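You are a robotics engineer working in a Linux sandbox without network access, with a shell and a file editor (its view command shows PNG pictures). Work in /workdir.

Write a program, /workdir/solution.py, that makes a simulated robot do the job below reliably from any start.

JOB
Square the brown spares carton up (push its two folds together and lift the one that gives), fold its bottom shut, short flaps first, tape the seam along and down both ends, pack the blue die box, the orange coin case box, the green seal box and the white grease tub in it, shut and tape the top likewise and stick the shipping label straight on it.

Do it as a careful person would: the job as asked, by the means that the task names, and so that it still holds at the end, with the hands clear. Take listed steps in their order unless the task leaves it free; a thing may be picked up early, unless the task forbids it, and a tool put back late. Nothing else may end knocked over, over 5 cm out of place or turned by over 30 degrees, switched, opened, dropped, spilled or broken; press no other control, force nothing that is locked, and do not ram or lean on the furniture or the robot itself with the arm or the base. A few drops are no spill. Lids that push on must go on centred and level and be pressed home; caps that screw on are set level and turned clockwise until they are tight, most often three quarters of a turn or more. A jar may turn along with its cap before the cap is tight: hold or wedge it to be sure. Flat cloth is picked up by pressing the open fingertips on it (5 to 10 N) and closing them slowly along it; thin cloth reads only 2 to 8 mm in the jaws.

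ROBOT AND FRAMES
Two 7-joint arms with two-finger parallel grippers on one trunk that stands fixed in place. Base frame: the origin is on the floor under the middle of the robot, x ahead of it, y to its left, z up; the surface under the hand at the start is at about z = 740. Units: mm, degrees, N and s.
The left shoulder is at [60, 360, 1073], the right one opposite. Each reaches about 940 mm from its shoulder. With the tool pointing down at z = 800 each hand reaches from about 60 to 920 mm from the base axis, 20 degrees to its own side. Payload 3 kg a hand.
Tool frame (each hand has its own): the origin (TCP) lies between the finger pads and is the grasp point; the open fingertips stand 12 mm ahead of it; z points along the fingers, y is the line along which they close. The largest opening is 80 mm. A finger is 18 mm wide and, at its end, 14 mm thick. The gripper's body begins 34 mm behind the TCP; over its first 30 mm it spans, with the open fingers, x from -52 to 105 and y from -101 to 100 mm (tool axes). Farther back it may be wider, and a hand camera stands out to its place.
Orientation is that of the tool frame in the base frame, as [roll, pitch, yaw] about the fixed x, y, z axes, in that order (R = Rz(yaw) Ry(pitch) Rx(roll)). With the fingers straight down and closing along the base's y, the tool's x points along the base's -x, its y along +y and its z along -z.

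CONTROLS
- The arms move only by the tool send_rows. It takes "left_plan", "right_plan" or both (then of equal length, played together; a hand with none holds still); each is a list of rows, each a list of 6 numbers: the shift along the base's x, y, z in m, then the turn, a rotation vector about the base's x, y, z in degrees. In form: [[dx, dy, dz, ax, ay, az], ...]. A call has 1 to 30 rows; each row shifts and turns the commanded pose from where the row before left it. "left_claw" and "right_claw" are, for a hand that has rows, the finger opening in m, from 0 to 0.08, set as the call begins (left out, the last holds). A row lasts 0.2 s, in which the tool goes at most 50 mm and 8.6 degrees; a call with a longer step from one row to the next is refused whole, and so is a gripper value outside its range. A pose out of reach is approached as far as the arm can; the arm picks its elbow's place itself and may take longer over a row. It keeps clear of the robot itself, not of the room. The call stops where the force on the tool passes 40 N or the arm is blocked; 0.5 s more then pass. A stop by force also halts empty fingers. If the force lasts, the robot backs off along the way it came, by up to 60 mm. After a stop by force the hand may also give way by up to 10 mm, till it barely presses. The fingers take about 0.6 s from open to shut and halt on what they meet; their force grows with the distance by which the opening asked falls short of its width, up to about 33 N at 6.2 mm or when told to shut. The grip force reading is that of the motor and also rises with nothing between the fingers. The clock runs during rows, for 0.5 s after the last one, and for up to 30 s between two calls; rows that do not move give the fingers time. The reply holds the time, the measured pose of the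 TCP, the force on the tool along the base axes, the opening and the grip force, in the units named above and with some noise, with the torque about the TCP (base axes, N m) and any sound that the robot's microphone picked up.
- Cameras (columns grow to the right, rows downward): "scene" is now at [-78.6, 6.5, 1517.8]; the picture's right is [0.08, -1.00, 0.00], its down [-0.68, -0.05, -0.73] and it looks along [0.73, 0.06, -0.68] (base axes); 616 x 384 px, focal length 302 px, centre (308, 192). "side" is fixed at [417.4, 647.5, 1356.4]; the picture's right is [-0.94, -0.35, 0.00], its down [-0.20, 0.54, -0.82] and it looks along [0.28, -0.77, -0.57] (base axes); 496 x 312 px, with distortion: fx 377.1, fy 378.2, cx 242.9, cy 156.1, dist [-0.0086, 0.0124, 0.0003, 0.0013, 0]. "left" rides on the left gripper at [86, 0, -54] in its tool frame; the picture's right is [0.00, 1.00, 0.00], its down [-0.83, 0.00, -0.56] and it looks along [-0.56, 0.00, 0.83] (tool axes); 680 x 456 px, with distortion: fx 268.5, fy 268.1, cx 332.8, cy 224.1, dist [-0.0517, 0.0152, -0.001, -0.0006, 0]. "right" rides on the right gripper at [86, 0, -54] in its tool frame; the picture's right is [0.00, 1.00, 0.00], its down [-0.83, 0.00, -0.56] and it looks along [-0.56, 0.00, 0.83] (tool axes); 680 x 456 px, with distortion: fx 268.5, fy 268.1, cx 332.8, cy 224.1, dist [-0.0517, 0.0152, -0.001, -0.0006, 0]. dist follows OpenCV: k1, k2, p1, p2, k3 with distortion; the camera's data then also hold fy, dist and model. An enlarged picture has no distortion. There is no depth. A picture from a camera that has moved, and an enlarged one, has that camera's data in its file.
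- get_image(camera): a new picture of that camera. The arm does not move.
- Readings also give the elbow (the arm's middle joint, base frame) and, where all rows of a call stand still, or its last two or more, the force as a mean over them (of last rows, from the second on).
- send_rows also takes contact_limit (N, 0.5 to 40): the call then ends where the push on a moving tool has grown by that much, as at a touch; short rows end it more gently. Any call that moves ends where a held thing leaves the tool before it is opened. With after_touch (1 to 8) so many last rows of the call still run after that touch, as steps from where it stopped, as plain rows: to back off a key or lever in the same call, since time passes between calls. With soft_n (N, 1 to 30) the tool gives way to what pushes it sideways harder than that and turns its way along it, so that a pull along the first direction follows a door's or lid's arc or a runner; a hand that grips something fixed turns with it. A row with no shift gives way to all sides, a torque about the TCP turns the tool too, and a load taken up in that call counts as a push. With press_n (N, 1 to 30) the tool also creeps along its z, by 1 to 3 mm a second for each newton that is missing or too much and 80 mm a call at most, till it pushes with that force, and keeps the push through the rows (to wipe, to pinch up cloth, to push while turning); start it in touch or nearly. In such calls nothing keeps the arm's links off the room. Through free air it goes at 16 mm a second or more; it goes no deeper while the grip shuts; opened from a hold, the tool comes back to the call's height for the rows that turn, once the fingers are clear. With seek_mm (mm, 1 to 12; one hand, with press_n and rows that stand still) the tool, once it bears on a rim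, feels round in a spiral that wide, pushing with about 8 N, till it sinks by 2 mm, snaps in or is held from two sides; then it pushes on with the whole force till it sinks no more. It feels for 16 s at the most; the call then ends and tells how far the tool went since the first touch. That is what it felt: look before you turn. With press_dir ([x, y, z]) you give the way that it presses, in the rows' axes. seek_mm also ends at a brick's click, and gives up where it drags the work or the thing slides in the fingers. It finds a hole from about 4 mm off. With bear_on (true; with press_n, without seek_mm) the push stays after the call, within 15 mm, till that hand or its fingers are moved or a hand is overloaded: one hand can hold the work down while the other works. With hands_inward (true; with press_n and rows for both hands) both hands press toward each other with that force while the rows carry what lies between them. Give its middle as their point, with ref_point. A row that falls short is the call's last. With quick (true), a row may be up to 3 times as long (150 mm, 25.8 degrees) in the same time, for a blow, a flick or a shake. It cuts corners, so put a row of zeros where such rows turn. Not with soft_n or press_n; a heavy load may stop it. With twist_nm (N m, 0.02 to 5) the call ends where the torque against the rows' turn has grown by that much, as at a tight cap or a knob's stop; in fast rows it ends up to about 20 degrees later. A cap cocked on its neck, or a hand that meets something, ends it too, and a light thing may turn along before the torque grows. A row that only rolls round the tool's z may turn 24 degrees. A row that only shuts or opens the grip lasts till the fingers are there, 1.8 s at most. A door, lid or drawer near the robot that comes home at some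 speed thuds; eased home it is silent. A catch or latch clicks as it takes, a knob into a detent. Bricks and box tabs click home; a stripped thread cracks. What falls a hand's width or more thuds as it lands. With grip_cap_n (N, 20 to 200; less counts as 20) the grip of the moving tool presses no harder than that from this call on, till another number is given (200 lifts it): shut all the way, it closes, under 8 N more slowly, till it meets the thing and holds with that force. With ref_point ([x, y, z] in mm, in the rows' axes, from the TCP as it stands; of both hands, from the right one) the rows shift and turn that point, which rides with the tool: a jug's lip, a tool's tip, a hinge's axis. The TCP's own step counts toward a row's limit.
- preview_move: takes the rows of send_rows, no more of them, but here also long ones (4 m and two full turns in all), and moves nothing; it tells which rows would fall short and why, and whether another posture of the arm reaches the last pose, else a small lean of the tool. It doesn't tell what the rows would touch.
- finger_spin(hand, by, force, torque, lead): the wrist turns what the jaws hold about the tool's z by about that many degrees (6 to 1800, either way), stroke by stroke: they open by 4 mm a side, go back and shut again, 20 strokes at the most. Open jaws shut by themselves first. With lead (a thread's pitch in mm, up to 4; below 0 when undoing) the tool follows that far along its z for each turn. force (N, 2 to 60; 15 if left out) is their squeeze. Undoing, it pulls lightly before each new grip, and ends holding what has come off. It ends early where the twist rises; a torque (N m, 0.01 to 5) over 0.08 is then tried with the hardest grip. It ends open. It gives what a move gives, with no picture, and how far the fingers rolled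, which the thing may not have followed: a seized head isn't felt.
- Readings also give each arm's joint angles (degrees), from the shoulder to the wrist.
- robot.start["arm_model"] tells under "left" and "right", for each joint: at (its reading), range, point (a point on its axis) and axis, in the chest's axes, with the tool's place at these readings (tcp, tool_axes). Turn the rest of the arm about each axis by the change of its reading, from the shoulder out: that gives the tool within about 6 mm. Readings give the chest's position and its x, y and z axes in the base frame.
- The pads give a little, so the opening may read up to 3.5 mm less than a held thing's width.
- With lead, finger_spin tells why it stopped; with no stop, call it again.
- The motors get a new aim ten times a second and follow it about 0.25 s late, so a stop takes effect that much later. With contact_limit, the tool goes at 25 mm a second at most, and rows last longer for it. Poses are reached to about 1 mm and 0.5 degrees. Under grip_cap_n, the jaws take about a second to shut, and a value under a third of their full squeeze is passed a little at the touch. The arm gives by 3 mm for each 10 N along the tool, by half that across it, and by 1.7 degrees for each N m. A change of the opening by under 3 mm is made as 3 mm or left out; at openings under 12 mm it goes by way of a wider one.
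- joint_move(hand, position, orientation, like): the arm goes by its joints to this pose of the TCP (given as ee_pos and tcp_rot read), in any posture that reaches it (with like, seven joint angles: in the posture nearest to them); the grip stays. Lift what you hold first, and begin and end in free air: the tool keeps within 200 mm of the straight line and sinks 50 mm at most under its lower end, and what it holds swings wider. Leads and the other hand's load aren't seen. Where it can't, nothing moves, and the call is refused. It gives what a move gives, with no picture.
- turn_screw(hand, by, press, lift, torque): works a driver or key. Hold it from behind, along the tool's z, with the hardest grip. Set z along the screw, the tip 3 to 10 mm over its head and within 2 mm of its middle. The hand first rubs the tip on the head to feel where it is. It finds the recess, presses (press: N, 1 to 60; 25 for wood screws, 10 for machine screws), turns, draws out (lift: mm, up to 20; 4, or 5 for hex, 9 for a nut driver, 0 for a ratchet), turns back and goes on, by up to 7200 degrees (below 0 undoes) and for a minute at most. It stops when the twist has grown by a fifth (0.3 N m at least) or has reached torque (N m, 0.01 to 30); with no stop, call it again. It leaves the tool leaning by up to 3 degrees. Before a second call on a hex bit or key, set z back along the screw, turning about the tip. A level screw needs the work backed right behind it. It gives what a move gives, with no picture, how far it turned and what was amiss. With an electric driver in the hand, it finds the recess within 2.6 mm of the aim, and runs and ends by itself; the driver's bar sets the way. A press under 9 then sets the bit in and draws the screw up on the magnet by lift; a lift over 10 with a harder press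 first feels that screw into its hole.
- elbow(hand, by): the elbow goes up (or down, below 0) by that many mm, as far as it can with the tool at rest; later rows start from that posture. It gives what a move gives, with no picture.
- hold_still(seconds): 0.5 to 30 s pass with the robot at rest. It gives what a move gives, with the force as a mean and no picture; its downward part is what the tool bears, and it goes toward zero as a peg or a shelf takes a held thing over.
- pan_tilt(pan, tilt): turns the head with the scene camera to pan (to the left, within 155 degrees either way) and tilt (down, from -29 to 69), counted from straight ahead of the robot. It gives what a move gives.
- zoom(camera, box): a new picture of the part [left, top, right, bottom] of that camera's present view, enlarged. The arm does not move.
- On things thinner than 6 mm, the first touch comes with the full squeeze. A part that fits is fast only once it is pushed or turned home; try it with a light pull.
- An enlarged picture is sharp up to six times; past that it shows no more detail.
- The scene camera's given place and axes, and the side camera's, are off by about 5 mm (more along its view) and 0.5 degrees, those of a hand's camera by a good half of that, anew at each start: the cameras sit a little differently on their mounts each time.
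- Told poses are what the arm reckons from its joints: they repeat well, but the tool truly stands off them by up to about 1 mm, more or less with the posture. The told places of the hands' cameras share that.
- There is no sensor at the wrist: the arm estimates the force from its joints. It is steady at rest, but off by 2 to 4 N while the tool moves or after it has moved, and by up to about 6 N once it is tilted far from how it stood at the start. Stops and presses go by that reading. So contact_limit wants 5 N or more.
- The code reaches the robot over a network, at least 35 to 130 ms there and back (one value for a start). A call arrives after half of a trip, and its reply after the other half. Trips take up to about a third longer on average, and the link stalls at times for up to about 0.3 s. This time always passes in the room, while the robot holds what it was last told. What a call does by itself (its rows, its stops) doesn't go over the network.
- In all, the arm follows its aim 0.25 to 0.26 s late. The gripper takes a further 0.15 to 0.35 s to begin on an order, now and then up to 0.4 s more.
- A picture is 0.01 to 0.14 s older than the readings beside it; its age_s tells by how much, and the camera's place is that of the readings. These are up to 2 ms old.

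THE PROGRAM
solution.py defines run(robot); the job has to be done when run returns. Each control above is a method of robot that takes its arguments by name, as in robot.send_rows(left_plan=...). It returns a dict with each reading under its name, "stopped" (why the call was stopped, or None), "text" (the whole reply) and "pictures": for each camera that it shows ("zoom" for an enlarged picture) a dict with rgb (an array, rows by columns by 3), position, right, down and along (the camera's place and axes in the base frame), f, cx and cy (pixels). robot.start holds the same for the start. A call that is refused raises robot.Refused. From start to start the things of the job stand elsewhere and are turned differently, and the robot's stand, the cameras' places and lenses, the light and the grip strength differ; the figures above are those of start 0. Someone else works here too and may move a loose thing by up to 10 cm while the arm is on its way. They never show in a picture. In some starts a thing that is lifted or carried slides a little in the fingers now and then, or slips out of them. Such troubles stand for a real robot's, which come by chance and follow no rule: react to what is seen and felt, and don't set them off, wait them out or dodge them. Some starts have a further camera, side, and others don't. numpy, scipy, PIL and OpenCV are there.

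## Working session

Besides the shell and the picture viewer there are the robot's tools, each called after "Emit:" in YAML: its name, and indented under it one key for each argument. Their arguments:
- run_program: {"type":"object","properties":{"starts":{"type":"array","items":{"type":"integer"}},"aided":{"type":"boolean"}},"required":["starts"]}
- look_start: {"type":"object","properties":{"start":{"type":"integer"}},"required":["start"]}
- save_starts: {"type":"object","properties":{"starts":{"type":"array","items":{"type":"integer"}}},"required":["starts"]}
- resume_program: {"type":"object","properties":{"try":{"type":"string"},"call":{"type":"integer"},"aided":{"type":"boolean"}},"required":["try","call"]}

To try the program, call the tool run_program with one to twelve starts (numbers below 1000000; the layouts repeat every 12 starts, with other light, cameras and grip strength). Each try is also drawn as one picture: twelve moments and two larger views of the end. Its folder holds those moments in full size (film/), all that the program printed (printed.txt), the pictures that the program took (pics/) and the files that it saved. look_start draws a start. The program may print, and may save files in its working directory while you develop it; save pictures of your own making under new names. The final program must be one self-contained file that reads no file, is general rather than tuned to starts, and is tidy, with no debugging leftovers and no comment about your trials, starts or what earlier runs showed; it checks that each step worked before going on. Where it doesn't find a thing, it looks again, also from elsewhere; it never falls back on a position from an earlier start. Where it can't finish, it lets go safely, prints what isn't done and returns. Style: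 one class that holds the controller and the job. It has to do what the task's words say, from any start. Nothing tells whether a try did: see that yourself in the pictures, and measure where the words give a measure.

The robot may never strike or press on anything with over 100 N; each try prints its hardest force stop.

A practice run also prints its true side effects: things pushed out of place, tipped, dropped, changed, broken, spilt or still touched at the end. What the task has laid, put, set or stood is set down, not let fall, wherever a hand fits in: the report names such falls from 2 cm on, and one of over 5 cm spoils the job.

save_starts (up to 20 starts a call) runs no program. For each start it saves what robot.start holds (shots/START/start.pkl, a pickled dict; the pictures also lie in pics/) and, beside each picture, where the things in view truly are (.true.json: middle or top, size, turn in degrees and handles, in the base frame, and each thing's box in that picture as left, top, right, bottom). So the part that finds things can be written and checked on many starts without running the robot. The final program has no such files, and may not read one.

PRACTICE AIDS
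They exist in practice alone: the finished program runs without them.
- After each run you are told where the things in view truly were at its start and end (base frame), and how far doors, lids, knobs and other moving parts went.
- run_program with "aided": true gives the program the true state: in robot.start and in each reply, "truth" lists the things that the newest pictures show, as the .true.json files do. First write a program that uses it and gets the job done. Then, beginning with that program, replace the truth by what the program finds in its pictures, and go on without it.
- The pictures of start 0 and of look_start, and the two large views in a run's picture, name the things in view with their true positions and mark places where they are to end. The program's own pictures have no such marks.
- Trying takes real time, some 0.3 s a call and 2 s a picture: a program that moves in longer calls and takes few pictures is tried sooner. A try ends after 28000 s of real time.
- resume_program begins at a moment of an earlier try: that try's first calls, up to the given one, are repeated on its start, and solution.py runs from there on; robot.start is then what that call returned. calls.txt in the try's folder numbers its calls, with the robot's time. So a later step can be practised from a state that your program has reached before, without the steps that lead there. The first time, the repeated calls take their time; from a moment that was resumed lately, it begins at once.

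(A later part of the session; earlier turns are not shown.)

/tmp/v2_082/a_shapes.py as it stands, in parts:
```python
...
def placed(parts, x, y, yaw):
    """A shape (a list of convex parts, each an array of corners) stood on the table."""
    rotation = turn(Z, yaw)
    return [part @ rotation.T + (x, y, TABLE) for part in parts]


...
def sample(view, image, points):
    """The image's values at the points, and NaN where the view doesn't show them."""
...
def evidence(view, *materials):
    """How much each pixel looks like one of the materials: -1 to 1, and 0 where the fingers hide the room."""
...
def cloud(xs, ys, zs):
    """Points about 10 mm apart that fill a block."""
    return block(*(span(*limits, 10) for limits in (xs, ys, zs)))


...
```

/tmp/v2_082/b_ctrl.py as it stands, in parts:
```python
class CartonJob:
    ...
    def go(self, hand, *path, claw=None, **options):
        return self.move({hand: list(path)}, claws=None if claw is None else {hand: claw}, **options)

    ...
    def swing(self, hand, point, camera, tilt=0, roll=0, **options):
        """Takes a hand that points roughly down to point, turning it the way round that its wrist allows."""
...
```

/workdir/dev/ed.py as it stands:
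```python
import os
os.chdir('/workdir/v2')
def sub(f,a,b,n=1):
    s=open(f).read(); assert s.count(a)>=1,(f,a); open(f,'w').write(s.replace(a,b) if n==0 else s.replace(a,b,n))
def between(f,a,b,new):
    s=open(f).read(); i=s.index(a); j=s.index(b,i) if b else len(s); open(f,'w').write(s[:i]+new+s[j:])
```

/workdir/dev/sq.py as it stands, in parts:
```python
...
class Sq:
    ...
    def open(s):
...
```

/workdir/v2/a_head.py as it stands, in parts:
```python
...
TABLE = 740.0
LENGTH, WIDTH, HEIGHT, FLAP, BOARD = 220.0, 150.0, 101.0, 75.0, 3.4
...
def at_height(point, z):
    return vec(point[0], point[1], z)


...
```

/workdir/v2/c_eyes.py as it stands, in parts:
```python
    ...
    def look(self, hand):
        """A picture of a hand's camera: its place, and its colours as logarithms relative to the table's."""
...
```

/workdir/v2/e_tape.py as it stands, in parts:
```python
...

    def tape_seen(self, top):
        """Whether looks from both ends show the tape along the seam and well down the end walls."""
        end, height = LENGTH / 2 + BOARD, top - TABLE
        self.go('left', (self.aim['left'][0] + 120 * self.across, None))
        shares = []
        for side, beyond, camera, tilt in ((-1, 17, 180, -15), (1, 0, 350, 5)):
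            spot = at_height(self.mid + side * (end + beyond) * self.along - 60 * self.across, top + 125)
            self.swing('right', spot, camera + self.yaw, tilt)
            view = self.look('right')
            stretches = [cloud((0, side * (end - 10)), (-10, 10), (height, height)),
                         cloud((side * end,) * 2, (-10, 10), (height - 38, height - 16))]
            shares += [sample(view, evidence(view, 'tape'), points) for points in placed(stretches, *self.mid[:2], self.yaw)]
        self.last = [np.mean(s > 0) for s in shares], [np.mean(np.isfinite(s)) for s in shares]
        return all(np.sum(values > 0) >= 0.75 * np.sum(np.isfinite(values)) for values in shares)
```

```bash
cd /workdir; python3 - <<'E'
exec(open('/workdir/dev/ed.py').read())
s=open('e_tape.py').read()
i=s.index('    def tape_seen(self, top):')
s=s[:i]+'''    def tape_seen(self, top):
        """Whether looks from both ends show the tape well down the end walls, and one or the other along the seam."""
        end, height = LENGTH / 2 + BOARD, top - TABLE
        self.go('left', (self.aim['left'][0] + 120 * self.across, None))
        seam, tabs = np.nan, []
        for side, beyond, above, camera, tilt in ((-1, 17, 125, 180, -15), (1, 50, 95, 350, 8)):
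            spot = at_height(self.mid + side * (end + beyond) * self.along - 45 * self.across, top + above)
            self.swing('right', spot, camera + self.yaw, tilt)
            view = self.look('right')
            stretches = [cloud((10 - end, end - 10), (-10, 10), (height, height)),
                         cloud((side * end,) * 2, (-10, 10), (height - 38, height - 16))]
            on_top, tab = (sample(view, evidence(view, 'tape'), points) for points in placed(stretches, *self.mid[:2], self.yaw))
            seam = np.fmax(seam, on_top)
            tabs.append(tab)
        self.last = [np.mean(s > 0) for s in (seam, *tabs)], [np.mean(np.isfinite(s)) for s in (seam, *tabs)]
        return all(np.sum(values > 0) >= 0.6 * np.sum(np.isfinite(values)) for values in (seam, *tabs))
'''
open('e_tape.py','w').write(s)
E
cat v2/f_goods.py; cat dev/sm
```

```text
    # ------------------------------------------------------------------ goods

    def goods_in(self, views, colour, within):
        """One of the goods on the table: its point, yaw and size, or None. From two views it may lie on any side."""
        length, width, height = GOODS[colour]
        if colour == 'red':
            sizes = [GOODS[colour]] * 3
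            fits = [self.search(views, colour, [colour], LID, [0], 500, within)]
            if len(views) > 1 and fits[0][0] < 0.8:
                fits = [(0,)] + [self.search(views, colour, [colour, 'white'], tub, range(-180, 180, 20), 100, within, 16)
                                 for tub in TUBS]
        else:
            sizes = [(length, width, height), (length, height, width), (width, height, length)]
            fits = [self.search(views, colour, [colour, 'white'], box(size), range(-90, 90, 20), 300, within, 18)
                    for size in sizes[:1 if len(views) == 1 else 3]]
        index = np.argmax([grade + 0.02 * (index == 0) for index, (grade, *_) in enumerate(fits)])
        grade, *place = fits[index]
        self.last = [f[0] for f in fits]
        if grade > (0.72 if len(views) == 1 else 0.5):
            return SimpleNamespace(point=at_height(place, TABLE), yaw=place[2], size=sizes[index], flat=index == 0,
                                   round=colour == 'red')
        return None

    def see_goods(self, colour, spots=None, hand='left'):
        """Finds one of the goods, near where it was last if it has been seen before."""
        last, views = self.goods.get(colour), []

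        def within(point):
            near = np.linalg.norm((point - last.point)[:2]) < 130 * (len(views) + 0.2) if last else point[1] < 420
            return self.on_table(point) and near and point[1] > -300

        def finder(view):
            views.insert(0, view)
            upright = self.goods_in([view], colour, within) if last is None or last.flat else None
            return upright or (self.goods_in(views[:2], colour, within) if len(views) > 1 else None)

        if spots is None:
            above = vec(min(last.point[0] - 30, 690), last.point[1], TABLE + 230)
            spots = [None, above + vec(0, 60 * HANDS[hand], 0), above + vec(-40, -60 * HANDS[hand], 20), above + vec(-60, 90, 80)]
        self.goods[colour] = self.find(NAMES[colour], hand, spots, finder)
        return self.goods[colour]

    def obstacles(self, but=None):
        """The feeder, the leaflet, the carton and the other goods, as blocks on the table."""
        fold, way = self.label
        things = [SimpleNamespace(point=at_height(fold + 34 * way, TABLE), yaw=bearing(way), size=(146, 122, 76)),
                  SimpleNamespace(point=vec(self.edge + 520, -180, TABLE), yaw=0, size=(200, 600, 270))]
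        if self.carton_block:
            offset, size = self.carton_block
            things.append(SimpleNamespace(point=self.mid + offset * self.along, yaw=self.yaw, size=size))
        return things + [thing for colour, thing in self.goods.items() if colour != but]

    def has_room(self, colour, point, camera, tilt, opening=80, roll=0):
        points = np.vstack([HAND, fingers(opening)]) @ tilted(camera, tilt, roll).T + point
        return not hits(points, self.obstacles(colour), 4) and points[:, 2].min() > TABLE + 1

    def make_way(self, hand):
        """Draws the other hand aside, unless it is there already."""
        other, = set(HANDS) - {hand}
        if HANDS[other] * self.aim[other][0][1] < 380:
            self.rise(other, TABLE + 200)
            self.swing(other, vec(600, 460 * HANDS[other], TABLE + 300), 180)

    def hover(self, hand, colour, plan):
        """Goes above the pose that plan makes of one of the goods, till a new look leaves that pose unchanged."""
        pose = plan(self.goods[colour])
        for _ in range(4):
            if pose is None:
                break
            old_pose, old = pose, self.goods[colour]
            self.make_way(hand)
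            self.rise(hand, TABLE + 150)
            self.swing(hand, at_height(pose.point, max(pose.point[2] + 85, TABLE + 150)), pose.camera, pose.tilt, pose.roll, claw=80)
            self.go(hand, (pose.point + 85 * Z, None), rest=1)
            new = self.see_goods(colour, hand=hand)
            turned = 0 if new.round else wrap(new.yaw - old.yaw, 180)
            if np.linalg.norm(new.point - old.point) < 4 and abs(turned) < 4 and new.size == old.size:
                pose.point, pose.camera = pose.point + new.point - old.point, pose.camera + turned
            else:
                pose = plan(new)
            if pose and np.linalg.norm(pose.point - old_pose.point) < 25 and abs(pose.camera - old_pose.camera) < 25:
                self.swing(hand, pose.point + 85 * Z, pose.camera, pose.tilt, pose.roll)
                return pose
        return None

    def pick(self, hand, colour, plan):
        """Takes one of the goods by the grasp that plan makes of it, and returns that grasp.

        Returns None, with the hand empty and raised, if there is no grasp or it has failed.
        """
        grasp = self.hover(hand, colour, plan)
        if grasp is None:
            return None
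        self.go(hand, (grasp.point + 42 * Z, None, 20), claw=grasp.opening)
        self.go(hand, (grasp.point, None, 5), contact_limit=12, rest=1)
        slack = 14 if self.goods[colour].round else 5
        if np.linalg.norm(self.pose(hand)[0] - grasp.point) < 6 and abs(self.grip(hand, 0, grip_cap_n=200) - grasp.width) < slack:
            self.load, self.dropped = (hand, colour), False
            return grasp
        self.grip(hand, 80)
        self.rise(hand, TABLE + 150)
        self.see_goods(colour, hand=hand)
        return None

    def rise(self, hand, z):
        point = self.aim[hand][0]
        return point[2] >= z or self.go(hand, (point + min(20, z - point[2]) * Z, None, 10), (at_height(point, z), None))

    def lower(self, hand, point):
        """Lowers what the hand holds till it rests; returns False if it has met something well above point."""
        for limit in (7, 11):
            slow = at_height(point, min(point[2] + 16, self.aim[hand][0][2]))
            self.go(hand, (slow, None, 5), (point - 4 * Z, None, 3), contact_limit=limit, rest=1)
            if self.dropped or self.pose(hand)[0][2] < point[2] + 12:
                return True
        return False

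    def release(self, hand):
        self.grip(hand, min(80, max(self.opening(hand) + 15, 52)))
        self.load = None

    def lost(self, hand, colour):
        """Whether what the hand held has slipped out; if so, it is taken to lie below the hand."""
        if self.opening(hand) > 20 and not self.dropped:
            return False
        self.load, self.dropped = None, False
        self.goods[colour].point, self.goods[colour].flat = at_height(self.pose(hand)[0], TABLE), False
        self.grip(hand, 80)
        return True

    def wish(self, hand, colour):
        """Where the left hand parks one of the goods, and where the right hand passes it on."""
        return vec(self.edge + 85, PARKING[colour] if hand == 'left' else 90, TABLE)

    def free_places(self, colour, wish):
        """Places on the bare table with room for one of the goods, nearest to wish first."""
        bare = evidence(self.overview, 'table')
        others = self.obstacles(colour)
        places = block(self.edge + vec(85, 60, 120, 150, 175), np.arange(60, 620, 10), (TABLE,))
        for place in sorted(places, key=lambda p: np.linalg.norm((p - wish) * (1.5, 1, 0))):
            area = cloud((-42, 42), (-38, 38), (1, 1)) + place
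            clutter = place[1] > 380 and np.mean(sample(self.overview, bare, area) < 0) > 0.3
            if (wish[1] < PARKING_FROM or place[1] >= PARKING_FROM) and not clutter and not hits(area, others, 0):
                yield place

    def parking_grasp(self, hand, colour, thing, wish):
        """The easiest way for a hand to take one of the goods and to put it near wish, lying and turned for packing."""
        length, width, height = thing.size
        tip_over = 60 * (height > LYING)
        square = WORK_YAW - 90 if not PACKING[colour][0] else WORK_YAW
        if thing.round:
            grips = [(0, camera, width, 0) for camera in range(-60, 405, 15)]
        else:
            grips = [(abs(skew) + 25 * (side % 2), thing.yaw + 90 * side + skew, thing.size[1 - side % 2], square + 90 * side)
                     for side in range(-3, 7) for skew in (0, -18, 18) if side % 2 == 0 or length < 72 and not skew]
        options = [(cost + 1.2 * tilt + 0.15 * abs(camera - 190), camera, tilt, across, ending)
                   for cost, camera, across, ending in grips for tilt in (0, 15, 30, 45) if tilt - tip_over > -35]
        places = None
        for _, camera, tilt, across, ending in sorted(options):
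            point = thing.point + max(height - 16, 17.5 + 3 * (tilt > 0)) * Z
            opening = min(80, across + 28)
            if not (self.reaches(hand, point, camera, tilt) and self.has_room(colour, point, camera, tilt, opening)):
                continue
            places = places or list(itertools.islice(self.free_places(colour, wish), 60))[::4]
            endings = [camera, 180, 90, 0, 360] if thing.round else sorted(ending + 180 * np.arange(-4, 4), key=lambda e: abs(e - camera))
            for place, end in itertools.product(places, endings):
                goal, lean = at_height(place, point[2] - tip_over / 4), tilt - tip_over
                if self.reaches(hand, goal, end, lean) and self.has_room(colour, goal, end, lean, min(80, across + 14)):
                    return SimpleNamespace(point=point, camera=camera, tilt=tilt, roll=0, width=across, opening=opening,
                                           goal=goal, end=end, lean=lean)
        return None

    def touch_for(self, hand, colour, spots, stretch=708):
        """The easiest posture in which the shut fingertips have reach and room to press on all the spots, or None."""
        for camera, tilt, roll in TOUCH_POSTURES:
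            tips = block((-9, 9), (-14, 14), (12,)) @ tilted(camera, tilt, roll).T
            points = spots - tips[tips[:, 2] < tips[:, 2].min() + 0.1].mean(axis=0)
            if all(self.reaches(hand, p, camera, tilt, roll, stretch) and self.has_room(colour, p, camera, tilt, 0, roll) for p in points):
                return SimpleNamespace(point=points[0], camera=camera, tilt=tilt, roll=roll, way=points)
        return None

    def sliding_touch(self, hand, colour, thing):
        """A way to slide one of the goods under the shut fingertips to where it can be gripped."""
        length, width, height = thing.size
        others = self.obstacles(colour)
        outline = drum(0, 0, 24, (1,)) if thing.round else cloud((-length / 2, length / 2), (-width / 2, width / 2), (1, 1))
        outline = outline @ turn(Z, thing.yaw).T + thing.point
        directions = 180, 155, 205, 168, 192, 130, 230, 105, 255, 270, 90
        for (near_end, stretch), distance, direction in itertools.product(((False, 708), (True, 717)), (70, 100, 45, 150), directions):
            offset = distance * heading(direction)
            moved = SimpleNamespace(**{**vars(thing), 'point': thing.point + offset})
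            if (moved.point[0] < self.edge + 50 or any(hits(outline + offset * share, others, -2) for share in (0.4, 0.7))
                    or hits(outline + offset, others, 3)
                    or not any(self.parking_grasp(other, colour, moved, self.wish(other, colour)) for other in HANDS)):
                continue
            spot = -5 * heading(direction)
            if near_end:
                inset = np.multiply(thing.size, 0.5) - 11
                spot = turn(Z, thing.yaw) @ (inset * heading(direction - thing.yaw))
            touch = self.touch_for(hand, colour, thing.point + spot + (height - 3) * Z + np.outer((0, 0.5, 1), offset), stretch)
            if touch:
                touch.offset = offset
                return touch
        return None

    def slide_goods(self, hand, colour):
        """Draws one of the goods out of a tight spot; returns False if this hand has no way to."""
        if self.sliding_touch(hand, colour, self.goods[colour]) is None:
            return False
        touch = self.hover(hand, colour, lambda thing: self.sliding_touch(hand, colour, thing))
        if touch:
            self.go(hand, (touch.point + 40 * Z, None, 20), (touch.point + 10 * Z, None, 10), claw=0)
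            if self.go(hand, (touch.point, None, 2), (touch.point + touch.offset, None, 6), rest=1):
                self.goods[colour].point = self.goods[colour].point + touch.offset
            self.rise(hand, TABLE + 150)
            self.grip(hand, 80)
            self.see_goods(colour, hand=hand)
        return True

    def carry_height(self, colour, grasp):
        """The least lift at which the hand and its load pass over everything on the way."""
        load = cloud((-45, 45), (-45, 45), (0, 0))
        for lift in (30, 58, 95):
            for share in np.linspace(0, 1, 14):
                point = grasp.point + (grasp.goal - grasp.point) * share + lift * Z
                camera = grasp.camera + (grasp.end - grasp.camera) * share
                points = np.vstack([HAND @ tilted(camera, grasp.tilt).T + point, load + at_height(point, TABLE + lift - 8)])
                if hits(points, self.obstacles(colour), 6):
                    break
            else:
                break
        return lift

    def shift_goods(self, hand, colour, wish):
        """Stands one of the goods near wish; returns False if this hand has no way to take it."""
        def plan(thing):
            return self.parking_grasp(hand, colour, thing, wish)

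        if plan(self.goods[colour]) is None:
            return False
        grasp = self.pick(hand, colour, plan)
        if grasp:
            lift = self.carry_height(colour, grasp) * Z
            if self.rise(hand, (grasp.point + lift)[2]) or not self.dropped:
                self.swing(hand, at_height(grasp.goal, grasp.point[2]) + lift, grasp.end, grasp.lean, step=35)
            if not self.lost(hand, colour):
                self.lower(hand, grasp.goal)
                self.release(hand)
                self.goods[colour].point = at_height(grasp.goal, TABLE)
            self.go(hand, (self.aim[hand][0] + 30 * Z, None, 15), (at_height(self.aim[hand][0], TABLE + 150), None), rest=2)
            self.see_goods(colour, hand=hand)
        return True

    def clear_goods(self):
        """Stands the goods in a row on the left, out of the way of the hands that work on the carton."""
        def carry(hand, colour):
            return self.shift_goods(hand, colour, self.wish(hand, colour))

        for _ in range(18):
            waiting = sorted((colour for colour, thing in self.goods.items() if thing.point[1] < PARKING_FROM - 15),
                             key=lambda colour: -self.goods[colour].point[1])
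            if not waiting:
                return
            for means, hand in itertools.product((carry, self.slide_goods), HANDS):
                if any(means(hand, colour) for colour in waiting if hand == 'left' or self.goods[colour].point[1] < 60):
                    break
            else:
                raise RuntimeError('neither hand can take the ' + NAMES[waiting[0]])
        raise RuntimeError('the goods cannot be moved aside')

    def packing_grasp(self, colour, thing):
        """The grasp that packing needs, with the camera on the right, or None if the thing does not allow it."""
        long_side, tilt, _, off, depth, _ = PACKING[colour]
        ideal = 270 + WORK_YAW
        camera = ideal if thing.round else ideal + wrap(thing.yaw + 90 * long_side - ideal, 180)
        point = thing.point + (thing.size[2] - depth) * Z + off * heading(camera)
        ready = thing.size[2] < LYING and (thing.point - self.mid) @ self.across > 300
        if ready and self.reaches('left', point, camera, tilt) and self.has_room(colour, point, camera, tilt):
            return SimpleNamespace(point=point, camera=camera, tilt=tilt, roll=0, width=thing.size[0 if long_side else 1], opening=80)

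    def in_carton(self, colour):
        """Where one of the goods lies in the carton (along the seam, to the left of it), or None.

        Glare can wash a colour out, so there is a second look from another side.
        """
        z = FLOOR + self.packed_height.get(PACKING[colour][5], 0) + GOODS[colour][2]
        for ahead, aside in ((0, 25), (-45, 85)):
            spot = at_height(self.mid + ahead * self.along + aside * self.across, RIM_UPRIGHT + FLAP + 70)
            self.go('left', (spot, tilted(270 + self.yaw, PACKING[colour][1])), claw=80, rest=2)
            view = self.look('left')
            for point in blobs(view, evidence(view, colour), z, 250):
                u, v = (point - self.mid) @ self.along, (point - self.mid) @ self.across
                if abs(u) < LENGTH / 2 - 10 and abs(v) < WIDTH / 2:
                    return u, v
        return None

    def pack_one(self, colour):
        """Lays one of the goods in its place in the carton; returns whether it is in there.

        If its way down is blocked, it is put back on the table once, for another look at the carton. A thing that
        has been let go inside counts as packed even if its colour doesn't show, as that of an upturned tub doesn't.
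        """
        _, tilt, slot, off, depth, below = PACKING[colour]
        if self.packing_grasp(colour, self.goods[colour]) is None:
            moved = self.shift_goods('left', colour, vec(self.edge + 85, 400, TABLE)) or self.slide_goods('left', colour)
            self.need(moved, 'cannot take the ' + NAMES[colour])
            return False
        grasp = self.pick('left', colour, lambda thing: self.packing_grasp(colour, thing))
        if grasp is None:
            return False
        height = self.goods[colour].size[2]
        goal = at_height(self.mid + (slot - off) * self.across, FLOOR + self.packed_height.get(below, 0) + height - depth)
        level, rotation = RIM_UPRIGHT + FLAP + 30, tilted(270 + self.yaw, tilt)
        way = [(grasp.point + 65 * Z, self.aim['left'][1]), (at_height(self.mid + 230 * self.across, level), rotation),
               (at_height(goal, level), rotation)]
        self.go('left', (grasp.point + 20 * Z, None, 10), *way, step=35, rest=1)
        laid = not self.lost('left', colour)
        if laid:
            self.go('left', (at_height(goal, level - 35), None, 15))
            if not self.lower('left', goal) and colour not in self.blocked:
                self.blocked.add(colour)
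                self.go('left', (*way[2], 12), *way[1::-1], step=35, rest=1)
                laid = False
                if not self.lost('left', colour):
                    self.lower('left', grasp.point)
            self.release('left')
            self.go('left', (at_height(self.aim['left'][0], level - 40), None, 12))
        self.go('left', (at_height(self.aim['left'][0], level + 40), None))
        place = self.in_carton(colour) or ((0, slot) if laid else None)
        self.go('left', (at_height(self.mid + 355 * self.across, level + 40), None))
        if place is None:
            self.see_goods(colour)
            return False
        self.packed_height[colour] = height if np.hypot(place[0], place[1] - slot) < 35 else 0
        del self.goods[colour]
        return True

    def pack(self):
        """Packs the goods one by one, and measures the carton anew whenever one has not gone straight in."""
        for colour in PACKING:
            for _ in range(8):
                if self.pack_one(colour):
                    break
                self.see_standing(RIM_UPRIGHT, 0, min(self.flaps))
            else:
                raise RuntimeError(f'the {NAMES[colour]} does not get into the carton')
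        self.see_standing(RIM_UPRIGHT, 0, min(self.flaps))
#!/usr/bin/env python3
# summary of a batch
import sys,glob,re,numpy as np
for d in sorted(glob.glob(f'/workdir/runs/{sys.argv[1]}_start*'),key=lambda d:int(d.split('start')[1])):
    L=open(d+'/log.txt').read().split('\n'); o=[]; last={}; step=0; grades=[]
    for l in L:
        n=lambda s:[float(x) for x in re.findall(r'-?\d+\.?\d*',s)]
        if l.startswith('== done'): o.append('DONE %.0f'%n(l)[0])
        elif l.startswith('== '): step=int(l.split()[1])
        elif l.startswith('  see ') or l.startswith('  gun ') or l.startswith('  flat ') or l.startswith('  carton ') or l.startswith('  label ['):
            k=l.split()[1] if l.startswith('  see') else l.split()[0]; p=np.array(n(l)[:2])
            if k in last and np.linalg.norm(p-last[k])>18: o.append(f'{step}:{k}>{np.linalg.norm(p-last[k]):.0f}')
            last[k]=p
            g=re.search(r' g ?(\d\.\d+)|grade (\d\.\d+)',l)
            if g and float(g[1] or g[2])<(.75 if k=='gun' else .85): o.append(f'{step}:{k}g{g[1] or g[2]}')
            if 'tilt' in l and k!='carton': o.append(f'{step}:{k}-'+l[l.index('tilt'):])
        elif l.startswith('#'):
            w=l.split()[2]
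            if w in('lower','slide_goods') and step==1: last={k:v for k,v in last.items() if k!=cur}
            if w=='drag_flat': last.pop('flat',0)
            if w in('swing_round','carry_betwee','push_aside'): last.pop('carton',0)
            f=[abs(x) for m in re.findall(r'F\[([^\]]*)\]',l) for x in n(m)]
            if f and max(f)>19: o.append(f'{step}:F{max(f):.0f}@{w}')
        elif l.startswith('  listen') and ' 0 ' in l: o.append(f'{step}:'+l[9:])
        elif l.startswith('  cover'): o.append(f'{step}:c'+('+' if 'True' in l else '-')+'/'.join('%.0f'%x for x in n(l)[:4]))
        elif l.startswith('   !!'): o.append(f"{step}:#{l.split()[1]}"+('OOR' if 'out of reach' in l else 'SLIP' if 'left the tool' in l else l[12:90]))
        elif l.startswith('  label on'): o.append(l[2:].split('(')[0].replace('label on: ','L '))
        elif re.match(r'\w*(Error|Refused)',l) or 'Refused' in l: o.append(f'FAIL@{step} '+l[:110])
        elif l.startswith('  in carton') and 'None (' in l: o.append(l[2:24])
        if l.startswith('  see '): cur=l.split()[1]
    c=[]
    for x in o:
        y=re.sub(r'#\d+','',x)
        if c and c[-1][0]==y: c[-1][2]+=1
        else: c.append([y,x,1])
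    print(d.split('start')[1]+':',' '.join(x+(f'x{k}' if k>1 else '') for _,x,k in c)[:600])
```

```bash
cd /workdir; v2/go 0 99; python3 dev/dry.py 2>&1 | tail -5; tail -3 solution.py
```

```text
turn the carton upright 68
pack the goods 134
fold the top shut 148
tape the top 189
stick the label on 210
    return j
def run(robot):
    work(robot,0,99,None,True)
```

Emit:
run_program:
  starts: [57,58,59,60,61,62,63,64,65,66,67,68]
  aided: true

```text
start 57: the program ran to its end; ended at 837 s after 356 calls; force stops 0; side effects: none; picture: runs/087_start57/film.png
truly, at the start (base frame, mm): brown spares carton middle [759.0, -205.0, 742.0], turned -120.0 degrees; blue die box middle [634.0, 34.0, 760.0], turned -90.0 degrees; brown spares carton inside top [720.0, -182.0, 818.0], turned -120.0 degrees; orange coin case box middle [723.0, 166.0, 757.0], turned 104.0 degrees; green seal box middle [621.0, 201.0, 752.0], turned 89.0 degrees; white grease tub middle [714.0, 0.0, 759.0], turned -78.0 degrees; shipping label middle [844.0, 47.0, 815.0], turned -56.0 degrees; brown spares carton back bottom flap middle [606.0, -289.0, 751.0], turned to 0.0 degrees (shut 90.0, open 0.0); brown spares carton right bottom flap middle [592.0, -322.0, 744.0], turned to -0.0 degrees (shut 90.0, open 0.0); brown spares carton back wall middle [683.0, -334.0, 751.0], turned to 178.0 degrees (shut 90.0, open 0.0); brown spares carton right wall middle [665.0, -365.0, 744.0], turned to 2.0 degrees (shut 90.0, open 0.0); brown spares carton front bottom flap middle [682.0, -160.0, 742.0], turned to 0.0 degrees (shut 90.0, open 0.0); brown spares carton left bottom flap middle [703.0, -132.0, 748.0], turned to 0.0 degrees (shut 90.0, open 0.0); brown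 spares carton right top flap middle [739.0, -407.0, 744.0], turned to -0.0 degrees (shut 90.0, open 0.0); brown spares carton back top flap middle [760.0, -379.0, 751.0], turned to 0.0 degrees (shut 90.0, open 0.0); brown spares carton left wall middle [776.0, -174.0, 748.0], turned to 2.0 degrees (shut 90.0, open 0.0)
truly, at the end (base frame, mm): brown spares carton middle [615.0, -290.0, 792.0], turned 168.0 degrees; blue die box middle [620.0, -259.0, 763.0], turned -12.0 degrees; brown spares carton inside top [632.0, -215.0, 748.0], turned 168.0 degrees; orange coin case box middle [633.0, -195.0, 761.0], turned 77.0 degrees; green seal box middle [635.0, -192.0, 791.0], turned 78.0 degrees; white grease tub middle [619.0, -260.0, 802.0], turned 163.0 degrees; shipping label middle [633.0, -181.0, 845.0], turned -102.0 degrees; brown spares carton front top flap middle [623.0, -252.0, 843.0], turned to 90.2 degrees (shut 90.0, open 0.0); brown spares carton right top flap middle [557.0, -197.0, 839.0], turned to 89.9 degrees (shut 90.0, open 0.0); brown spares carton left top flap middle [700.0, -231.0, 837.0], turned to 92.7 degrees (shut 90.0, open 0.0); brown spares carton back top flap middle [634.0, -176.0, 843.0], turned to 90.2 degrees (shut 90.0, open 0.0); brown spares carton right wall middle [519.0, -190.0, 792.0], turned to 87.5 degrees (shut 90.0, open 0.0); brown spares carton front bottom flap middle [623.0, -252.0, 742.0], turned to 90.0 degrees (shut 90.0, open 0.0); red tape gun middle [804.0, -515.0, 769.0], turned 24.0 degrees; brown spares carton left wall middle [738.0, -238.0, 792.0], turned to 87.5 degrees (shut 90.0, open 0.0); brown spares carton right bottom flap middle [557.0, -196.0, 745.0], turned to 89.7 degrees (shut 90.0, open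 0.0)
truly, parts that move: brown spares carton back bottom flap turns from 90 (shut) to 0 (open) degrees: 0 at the start, 0 to 90.3 on the way, 90 at the end; brown spares carton right bottom flap turns from 90 (shut) to 0 (open) degrees: -0 at the start, -0 to 158.1 on the way, 89.7 at the end; brown spares carton back wall turns from 90 (shut) to 0 (open) degrees: 178 at the start, 46.2 to 178 on the way, 92.5 at the end; brown spares carton right wall turns from 90 (shut) to 0 (open) degrees: 2 at the start, 2 to 133.8 on the way, 87.5 at the end; brown spares carton front bottom flap turns from 90 (shut) to 0 (open) degrees: 0 at the start, 0 to 90.3 on the way, 90 at the end; brown spares carton left bottom flap turns from 90 (shut) to 0 (open) degrees: 0 at the start, 0 to 150.9 on the way, 89.7 at the end; brown spares carton right top flap turns from 90 (shut) to 0 (open) degrees: -0 at the start, -0 to 149.2 on the way, 89.9 at the end; brown spares carton back top flap turns from 90 (shut) to 0 (open) degrees: 0 at the start, -127.9 to 90.3 on the way, 90.2 at the end

start 58: the program ran to its end; ended at 922 s after 390 calls; force stops 0; side effects: none; picture: runs/087_start58/film.png
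truly, at the start (base frame, mm): brown spares carton middle [695.0, -227.0, 742.0], turned -97.0 degrees; blue die box middle [727.0, 30.0, 760.0], turned -90.0 degrees; brown spares carton inside top [650.0, -221.0, 818.0], turned -97.0 degrees; orange coin case box middle [689.0, 180.0, 757.0], turned -11.0 degrees; green seal box middle [884.0, 160.0, 752.0], turned -2.0 degrees; white grease tub middle [891.0, -87.0, 759.0], turned 101.0 degrees; shipping label middle [855.0, 35.0, 815.0], turned -98.0 degrees; brown spares carton back bottom flap middle [588.0, -365.0, 751.0], turned to 0.0 degrees (shut 90.0, open 0.0); brown spares carton back wall middle [676.0, -376.0, 751.0], turned to 178.0 degrees (shut 90.0, open 0.0); brown spares carton front bottom flap middle [606.0, -216.0, 742.0], turned to 0.0 degrees (shut 90.0, open 0.0); brown spares carton left bottom flap middle [615.0, -181.0, 748.0], turned to 0.0 degrees (shut 90.0, open 0.0); brown spares carton left wall middle [699.0, -192.0, 748.0], turned to 2.0 degrees (shut 90.0, open 0.0); brown spares carton back top flap middle [764.0, -386.0, 751.0], turned to 0.0 degrees (shut 90.0, open 0.0); brown spares carton front top flap middle [783.0, -238.0, 742.0], turned to 0.0 degrees (shut 90.0, open 0.0); brown spares carton left top flap middle [783.0, -202.0, 748.0], turned to 0.0 degrees (shut 90.0, open 0.0)
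truly, at the end (base frame, mm): brown spares carton middle [609.0, -286.0, 792.0], turned 165.0 degrees; blue die box middle [617.0, -253.0, 765.0], turned -15.0 degrees; brown spares carton inside top [629.0, -212.0, 748.0], turned 165.0 degrees; orange coin case box middle [632.0, -189.0, 761.0], turned 75.0 degrees; green seal box middle [633.0, -186.0, 791.0], turned 75.0 degrees; white grease tub middle [618.0, -254.0, 804.0], turned -96.0 degrees; shipping label middle [630.0, -179.0, 845.0], turned -104.0 degrees; brown spares carton front top flap middle [619.0, -249.0, 843.0], turned to 90.2 degrees (shut 90.0, open 0.0); brown spares carton right top flap middle [555.0, -191.0, 839.0], turned to 89.9 degrees (shut 90.0, open 0.0); brown spares carton left top flap middle [696.0, -231.0, 839.0], turned to 90.5 degrees (shut 90.0, open 0.0); brown spares carton back top flap middle [632.0, -173.0, 843.0], turned to 90.2 degrees (shut 90.0, open 0.0); red tape gun middle [758.0, -594.0, 769.0], turned 17.0 degrees; brown spares carton right wall middle [517.0, -183.0, 792.0], turned to 87.5 degrees (shut 90.0, open 0.0); brown spares carton front bottom flap middle [619.0, -249.0, 742.0], turned to 90.0 degrees (shut 90.0, open 0.0); brown spares carton left wall middle [734.0, -239.0, 792.0], turned to 87.5 degrees (shut 90.0, open 0.0)
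truly, parts that move: brown spares carton back bottom flap turns from 90 (shut) to 0 (open) degrees: 0 at the start, -0.1 to 90.3 on the way, 90 at the end; brown spares carton back wall turns from 90 (shut) to 0 (open) degrees: 178 at the start, 46.5 to 178 on the way, 92.5 at the end; brown spares carton front bottom flap turns from 90 (shut) to 0 (open) degrees: 0 at the start, 0 to 90.3 on the way, 90 at the end; brown spares carton left bottom flap turns from 90 (shut) to 0 (open) degrees: 0 at the start, 0 to 151.6 on the way, 89.7 at the end; brown spares carton left wall turns from 90 (shut) to 0 (open) degrees: 2 at the start, 2 to 133.5 on the way, 87.5 at the end; brown spares carton back top flap turns from 90 (shut) to 0 (open) degrees: 0 at the start, -129.3 to 90.3 on the way, 90.2 at the end; brown spares carton front top flap turns from 90 (shut) to 0 (open) degrees: 0 at the start, -131.3 to 90.3 on the way, 90.2 at the end; brown spares carton left top flap turns from 90 (shut) to 0 (open) degrees: 0 at the start, 0 to 154.6 on the way, 90.5 at the end

start 59: the program ran to its end; ended at 951 s after 389 calls; force stops 0; side effects: none; picture: runs/087_start59/film.png
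truly, at the start (base frame, mm): brown spares carton middle [719.0, -156.0, 742.0], turned -82.0 degrees; blue die box middle [618.0, 262.0, 760.0], turned -143.0 degrees; brown spares carton inside top [674.0, -162.0, 818.0], turned -82.0 degrees; orange coin case box middle [718.0, 218.0, 757.0], turned -74.0 degrees; green seal box middle [616.0, 46.0, 752.0], turned -59.0 degrees; white grease tub middle [720.0, 54.0, 759.0], turned 172.0 degrees; shipping label middle [867.0, 69.0, 815.0], turned -63.0 degrees; brown spares carton back bottom flap middle [651.0, -317.0, 751.0], turned to 0.0 degrees (shut 90.0, open 0.0); brown spares carton front bottom flap middle [631.0, -168.0, 742.0], turned to 0.0 degrees (shut 90.0, open 0.0); brown spares carton left bottom flap middle [630.0, -133.0, 748.0], turned to 0.0 degrees (shut 90.0, open 0.0); brown spares carton right bottom flap middle [660.0, -351.0, 744.0], turned to -0.0 degrees (shut 90.0, open 0.0); brown spares carton back wall middle [739.0, -305.0, 751.0], turned to 178.0 degrees (shut 90.0, open 0.0); brown spares carton left wall middle [714.0, -121.0, 748.0], turned to 2.0 degrees (shut 90.0, open 0.0); label feeder middle [890.0, 81.0, 777.0], turned -63.0 degrees
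truly, at the end (base frame, mm): brown spares carton middle [616.0, -290.0, 792.0], turned 169.0 degrees; blue die box middle [621.0, -260.0, 765.0], turned 169.0 degrees; brown spares carton inside top [630.0, -215.0, 748.0], turned 169.0 degrees; orange coin case box middle [629.0, -195.0, 761.0], turned -100.0 degrees; green seal box middle [630.0, -190.0, 791.0], turned -100.0 degrees; white grease tub middle [620.0, -259.0, 804.0], turned 176.0 degrees; shipping label middle [630.0, -179.0, 845.0], turned -99.0 degrees; brown spares carton front top flap middle [623.0, -253.0, 843.0], turned to 90.2 degrees (shut 90.0, open 0.0); brown spares carton right top flap middle [555.0, -199.0, 839.0], turned to 89.9 degrees (shut 90.0, open 0.0); brown spares carton left top flap middle [699.0, -229.0, 839.0], turned to 89.9 degrees (shut 90.0, open 0.0); brown spares carton back top flap middle [631.0, -176.0, 843.0], turned to 90.2 degrees (shut 90.0, open 0.0); brown spares carton right wall middle [517.0, -193.0, 792.0], turned to 87.5 degrees (shut 90.0, open 0.0); brown spares carton front bottom flap middle [623.0, -253.0, 742.0], turned to 90.0 degrees (shut 90.0, open 0.0); red tape gun middle [805.0, -498.0, 769.0], turned 35.0 degrees; brown spares carton left wall middle [737.0, -235.0, 792.0], turned to 87.5 degrees (shut 90.0, open 0.0); brown spares carton right bottom flap middle [555.0, -199.0, 745.0], turned to 89.7 degrees (shut 90.0, open 0.0)
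truly, parts that move: brown spares carton back bottom flap turns from 90 (shut) to 0 (open) degrees: 0 at the start, 0 to 90.3 on the way, 90 at the end; brown spares carton front bottom flap turns from 90 (shut) to 0 (open) degrees: 0 at the start, -0.1 to 90.3 on the way, 90 at the end; brown spares carton left bottom flap turns from 90 (shut) to 0 (open) degrees: 0 at the start, 0 to 153.7 on the way, 89.7 at the end; brown spares carton right bottom flap turns from 90 (shut) to 0 (open) degrees: -0 at the start, -0 to 155.3 on the way, 89.7 at the end; brown spares carton back wall turns from 90 (shut) to 0 (open) degrees: 178 at the start, 47 to 178 on the way, 92.5 at the end; brown spares carton left wall turns from 90 (shut) to 0 (open) degrees: 2 at the start, 2 to 133 on the way, 87.5 at the end; brown spares carton back top flap turns from 90 (shut) to 0 (open) degrees: 0 at the start, -129.1 to 90.3 on the way, 90.2 at the end; brown spares carton left top flap turns from 90 (shut) to 0 (open) degrees: 0 at the start, 0 to 152.8 on the way, 89.9 at the end

start 60: the program ran to its end; ended at 823 s after 349 calls; force stops 0; side effects: none; picture: runs/087_start60/film.png
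truly, at the start (base frame, mm): brown spares carton middle [731.0, -161.0, 742.0], turned -105.0 degrees; blue die box middle [618.0, 131.0, 760.0], turned -73.0 degrees; brown spares carton inside top [688.0, -149.0, 818.0], turned -105.0 degrees; orange coin case box middle [624.0, 32.0, 757.0], turned -41.0 degrees; green seal box middle [724.0, 100.0, 752.0], turned -23.0 degrees; white grease tub middle [645.0, 223.0, 759.0], turned 169.0 degrees; shipping label middle [839.0, 260.0, 815.0], turned -95.0 degrees; brown spares carton back bottom flap middle [607.0, -283.0, 751.0], turned to 0.0 degrees (shut 90.0, open 0.0); brown spares carton right bottom flap middle [602.0, -318.0, 744.0], turned to -0.0 degrees (shut 90.0, open 0.0); brown spares carton back wall middle [693.0, -306.0, 751.0], turned to 178.0 degrees (shut 90.0, open 0.0); brown spares carton front bottom flap middle [645.0, -138.0, 742.0], turned to 0.0 degrees (shut 90.0, open 0.0); brown spares carton left bottom flap middle [658.0, -105.0, 748.0], turned to 0.0 degrees (shut 90.0, open 0.0); brown spares carton back top flap middle [779.0, -328.0, 751.0], turned to 0.0 degrees (shut 90.0, open 0.0); brown spares carton left wall middle [740.0, -127.0, 748.0], turned to 2.0 degrees (shut 90.0, open 0.0); label feeder middle [865.0, 257.0, 777.0], turned -95.0 degrees
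truly, at the end (base frame, mm): brown spares carton middle [629.0, -184.0, 792.0], turned 168.0 degrees; blue die box middle [635.0, -152.0, 765.0], turned -12.0 degrees; brown spares carton inside top [645.0, -109.0, 748.0], turned 168.0 degrees; orange coin case box middle [646.0, -88.0, 761.0], turned -103.0 degrees; green seal box middle [648.0, -83.0, 791.0], turned -102.0 degrees; white grease tub middle [635.0, -153.0, 804.0], turned 170.0 degrees; shipping label middle [650.0, -72.0, 845.0], turned -100.0 degrees; brown spares carton back top flap middle [647.0, -70.0, 843.0], turned to 90.2 degrees (shut 90.0, open 0.0); brown spares carton front top flap middle [637.0, -146.0, 843.0], turned to 90.2 degrees (shut 90.0, open 0.0); brown spares carton right top flap middle [570.0, -91.0, 839.0], turned to 90.0 degrees (shut 90.0, open 0.0); brown spares carton back wall middle [655.0, -32.0, 792.0], turned to 92.5 degrees (shut 90.0, open 0.0)
truly, parts that move: brown spares carton back bottom flap turns from 90 (shut) to 0 (open) degrees: 0 at the start, 0 to 90.3 on the way, 90 at the end; brown spares carton right bottom flap turns from 90 (shut) to 0 (open) degrees: -0 at the start, -0 to 155.9 on the way, 89.7 at the end; brown spares carton back wall turns from 90 (shut) to 0 (open) degrees: 178 at the start, 46 to 178 on the way, 92.5 at the end; brown spares carton front bottom flap turns from 90 (shut) to 0 (open) degrees: 0 at the start, 0 to 90.3 on the way, 90 at the end; brown spares carton left bottom flap turns from 90 (shut) to 0 (open) degrees: 0 at the start, 0 to 150.6 on the way, 89.7 at the end; brown spares carton back top flap turns from 90 (shut) to 0 (open) degrees: 0 at the start, -129.2 to 90.3 on the way, 90.2 at the end; brown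 spares carton left wall turns from 90 (shut) to 0 (open) degrees: 2 at the start, 2 to 134 on the way, 87.5 at the end; brown spares carton front top flap turns from 90 (shut) to 0 (open) degrees: 0 at the start, -130.9 to 90.4 on the way, 90.2 at the end

start 61: the program ran to its end; ended at 962 s after 405 calls; force stops 0; side effects: none; picture: runs/087_start61/film.png
truly, at the start (base frame, mm): brown spares carton middle [779.0, -288.0, 742.0], turned -108.0 degrees; blue die box middle [766.0, -56.0, 760.0], turned -111.0 degrees; brown spares carton inside top [737.0, -274.0, 818.0], turned -108.0 degrees; orange coin case box middle [800.0, 133.0, 757.0], turned 7.0 degrees; green seal box middle [689.0, 45.0, 752.0], turned 58.0 degrees; white grease tub middle [849.0, -109.0, 759.0], turned 0.0 degrees; shipping label middle [891.0, 54.0, 815.0], turned -94.0 degrees; brown spares carton back bottom flap middle [648.0, -402.0, 751.0], turned to 0.0 degrees (shut 90.0, open 0.0); brown spares carton front bottom flap middle [695.0, -260.0, 742.0], turned to 0.0 degrees (shut 90.0, open 0.0); brown spares carton right bottom flap middle [641.0, -437.0, 744.0], turned to -0.0 degrees (shut 90.0, open 0.0); brown spares carton left bottom flap middle [710.0, -228.0, 748.0], turned to 0.0 degrees (shut 90.0, open 0.0); brown spares carton back wall middle [732.0, -430.0, 751.0], turned to 178.0 degrees (shut 90.0, open 0.0); brown spares carton left wall middle [791.0, -254.0, 748.0], turned to 2.0 degrees (shut 90.0, open 0.0); brown spares carton back top flap middle [817.0, -458.0, 751.0], turned to 0.0 degrees (shut 90.0, open 0.0); brown spares carton front top flap middle [864.0, -316.0, 742.0], turned to 0.0 degrees (shut 90.0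, open 0.0); brown spares carton left top flap middle [871.0, -281.0, 748.0], turned to 0.0 degrees (shut 90.0, open 0.0)
truly, at the end (base frame, mm): brown spares carton middle [663.0, -292.0, 792.0], turned 170.0 degrees; brown spares carton inside top [676.0, -216.0, 748.0], turned 170.0 degrees; green seal box middle [675.0, -192.0, 791.0], turned 81.0 degrees; white grease tub middle [667.0, -262.0, 804.0], turned -100.0 degrees; shipping label middle [676.0, -179.0, 845.0], turned -99.0 degrees; brown spares carton front top flap middle [669.0, -254.0, 843.0], turned to 90.2 degrees (shut 90.0, open 0.0); brown spares carton right top flap middle [600.0, -201.0, 839.0], turned to 89.9 degrees (shut 90.0, open 0.0); brown spares carton right wall middle [562.0, -196.0, 792.0], turned to 87.4 degrees (shut 90.0, open 0.0); brown spares carton left top flap middle [745.0, -230.0, 838.0], turned to 92.1 degrees (shut 90.0, open 0.0); brown spares carton back top flap middle [676.0, -177.0, 843.0], turned to 90.2 degrees (shut 90.0, open 0.0); brown spares carton front bottom flap middle [669.0, -254.0, 742.0], turned to 90.0 degrees (shut 90.0, open 0.0)
truly, parts that move: brown spares carton back bottom flap turns from 90 (shut) to 0 (open) degrees: 0 at the start, 0 to 90.3 on the way, 90 at the end; brown spares carton front bottom flap turns from 90 (shut) to 0 (open) degrees: 0 at the start, -0.2 to 90.3 on the way, 90 at the end; brown spares carton right bottom flap turns from 90 (shut) to 0 (open) degrees: -0 at the start, -0 to 157.7 on the way, 89.7 at the end; brown spares carton left bottom flap turns from 90 (shut) to 0 (open) degrees: 0 at the start, 0 to 150.5 on the way, 89.7 at the end; brown spares carton back wall turns from 90 (shut) to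 0 (open) degrees: 178 at the start, 46.1 to 178 on the way, 92.6 at the end; brown spares carton left wall turns from 90 (shut) to 0 (open) degrees: 2 at the start, 2 to 133.9 on the way, 87.4 at the end; brown spares carton back top flap turns from 90 (shut) to 0 (open) degrees: 0 at the start, -129.4 to 90.3 on the way, 90.2 at the end; brown spares carton front top flap turns from 90 (shut) to 0 (open) degrees: 0 at the start, -132 to 90.4 on the way, 90.2 at the end

start 62: the program ran to its end; ended at 833 s after 361 calls; force stops 0; side effects: none; picture: runs/087_start62/film.png
truly, at the start (base frame, mm): brown spares carton middle [744.0, -262.0, 742.0], turned -77.0 degrees; blue die box middle [649.0, 120.0, 760.0], turned 111.0 degrees; brown spares carton inside top [701.0, -272.0, 818.0], turned -77.0 degrees; orange coin case box middle [741.0, 237.0, 757.0], turned 103.0 degrees; green seal box middle [744.0, -64.0, 752.0], turned -52.0 degrees; white grease tub middle [729.0, 45.0, 759.0], turned -98.0 degrees; shipping label middle [870.0, 94.0, 815.0], turned -67.0 degrees; brown spares carton left bottom flap middle [654.0, -247.0, 748.0], turned to 0.0 degrees (shut 90.0, open 0.0); brown spares carton front bottom flap middle [658.0, -282.0, 742.0], turned to 0.0 degrees (shut 90.0, open 0.0); brown spares carton left wall middle [737.0, -228.0, 748.0], turned to 2.0 degrees (shut 90.0, open 0.0); brown spares carton back bottom flap middle [691.0, -428.0, 751.0], turned to 0.0 degrees (shut 90.0, open 0.0); label feeder middle [894.0, 105.0, 777.0], turned -67.0 degrees
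truly, at the end (base frame, mm): brown spares carton middle [611.0, -287.0, 792.0], turned 167.0 degrees; blue die box middle [618.0, -255.0, 765.0], turned 167.0 degrees; brown spares carton inside top [628.0, -212.0, 748.0], turned 167.0 degrees; orange coin case box middle [630.0, -189.0, 761.0], turned 78.0 degrees; green seal box middle [630.0, -185.0, 791.0], turned 78.0 degrees; white grease tub middle [619.0, -254.0, 804.0], turned -96.0 degrees; shipping label middle [629.0, -176.0, 845.0], turned -102.0 degrees; brown spares carton front top flap middle [619.0, -250.0, 843.0], turned to 90.2 degrees (shut 90.0, open 0.0); brown spares carton right top flap middle [553.0, -194.0, 839.0], turned to 89.9 degrees (shut 90.0, open 0.0); brown spares carton left top flap middle [696.0, -229.0, 839.0], turned to 90.4 degrees (shut 90.0, open 0.0); brown spares carton back top flap middle [630.0, -173.0, 843.0], turned to 90.2 degrees (shut 90.0, open 0.0); brown spares carton right wall middle [516.0, -187.0, 792.0], turned to 87.5 degrees (shut 90.0, open 0.0); brown spares carton front bottom flap middle [619.0, -250.0, 742.0], turned to 90.0 degrees (shut 90.0, open 0.0); brown spares carton left wall middle [734.0, -236.0, 792.0], turned to 87.5 degrees (shut 90.0, open 0.0)
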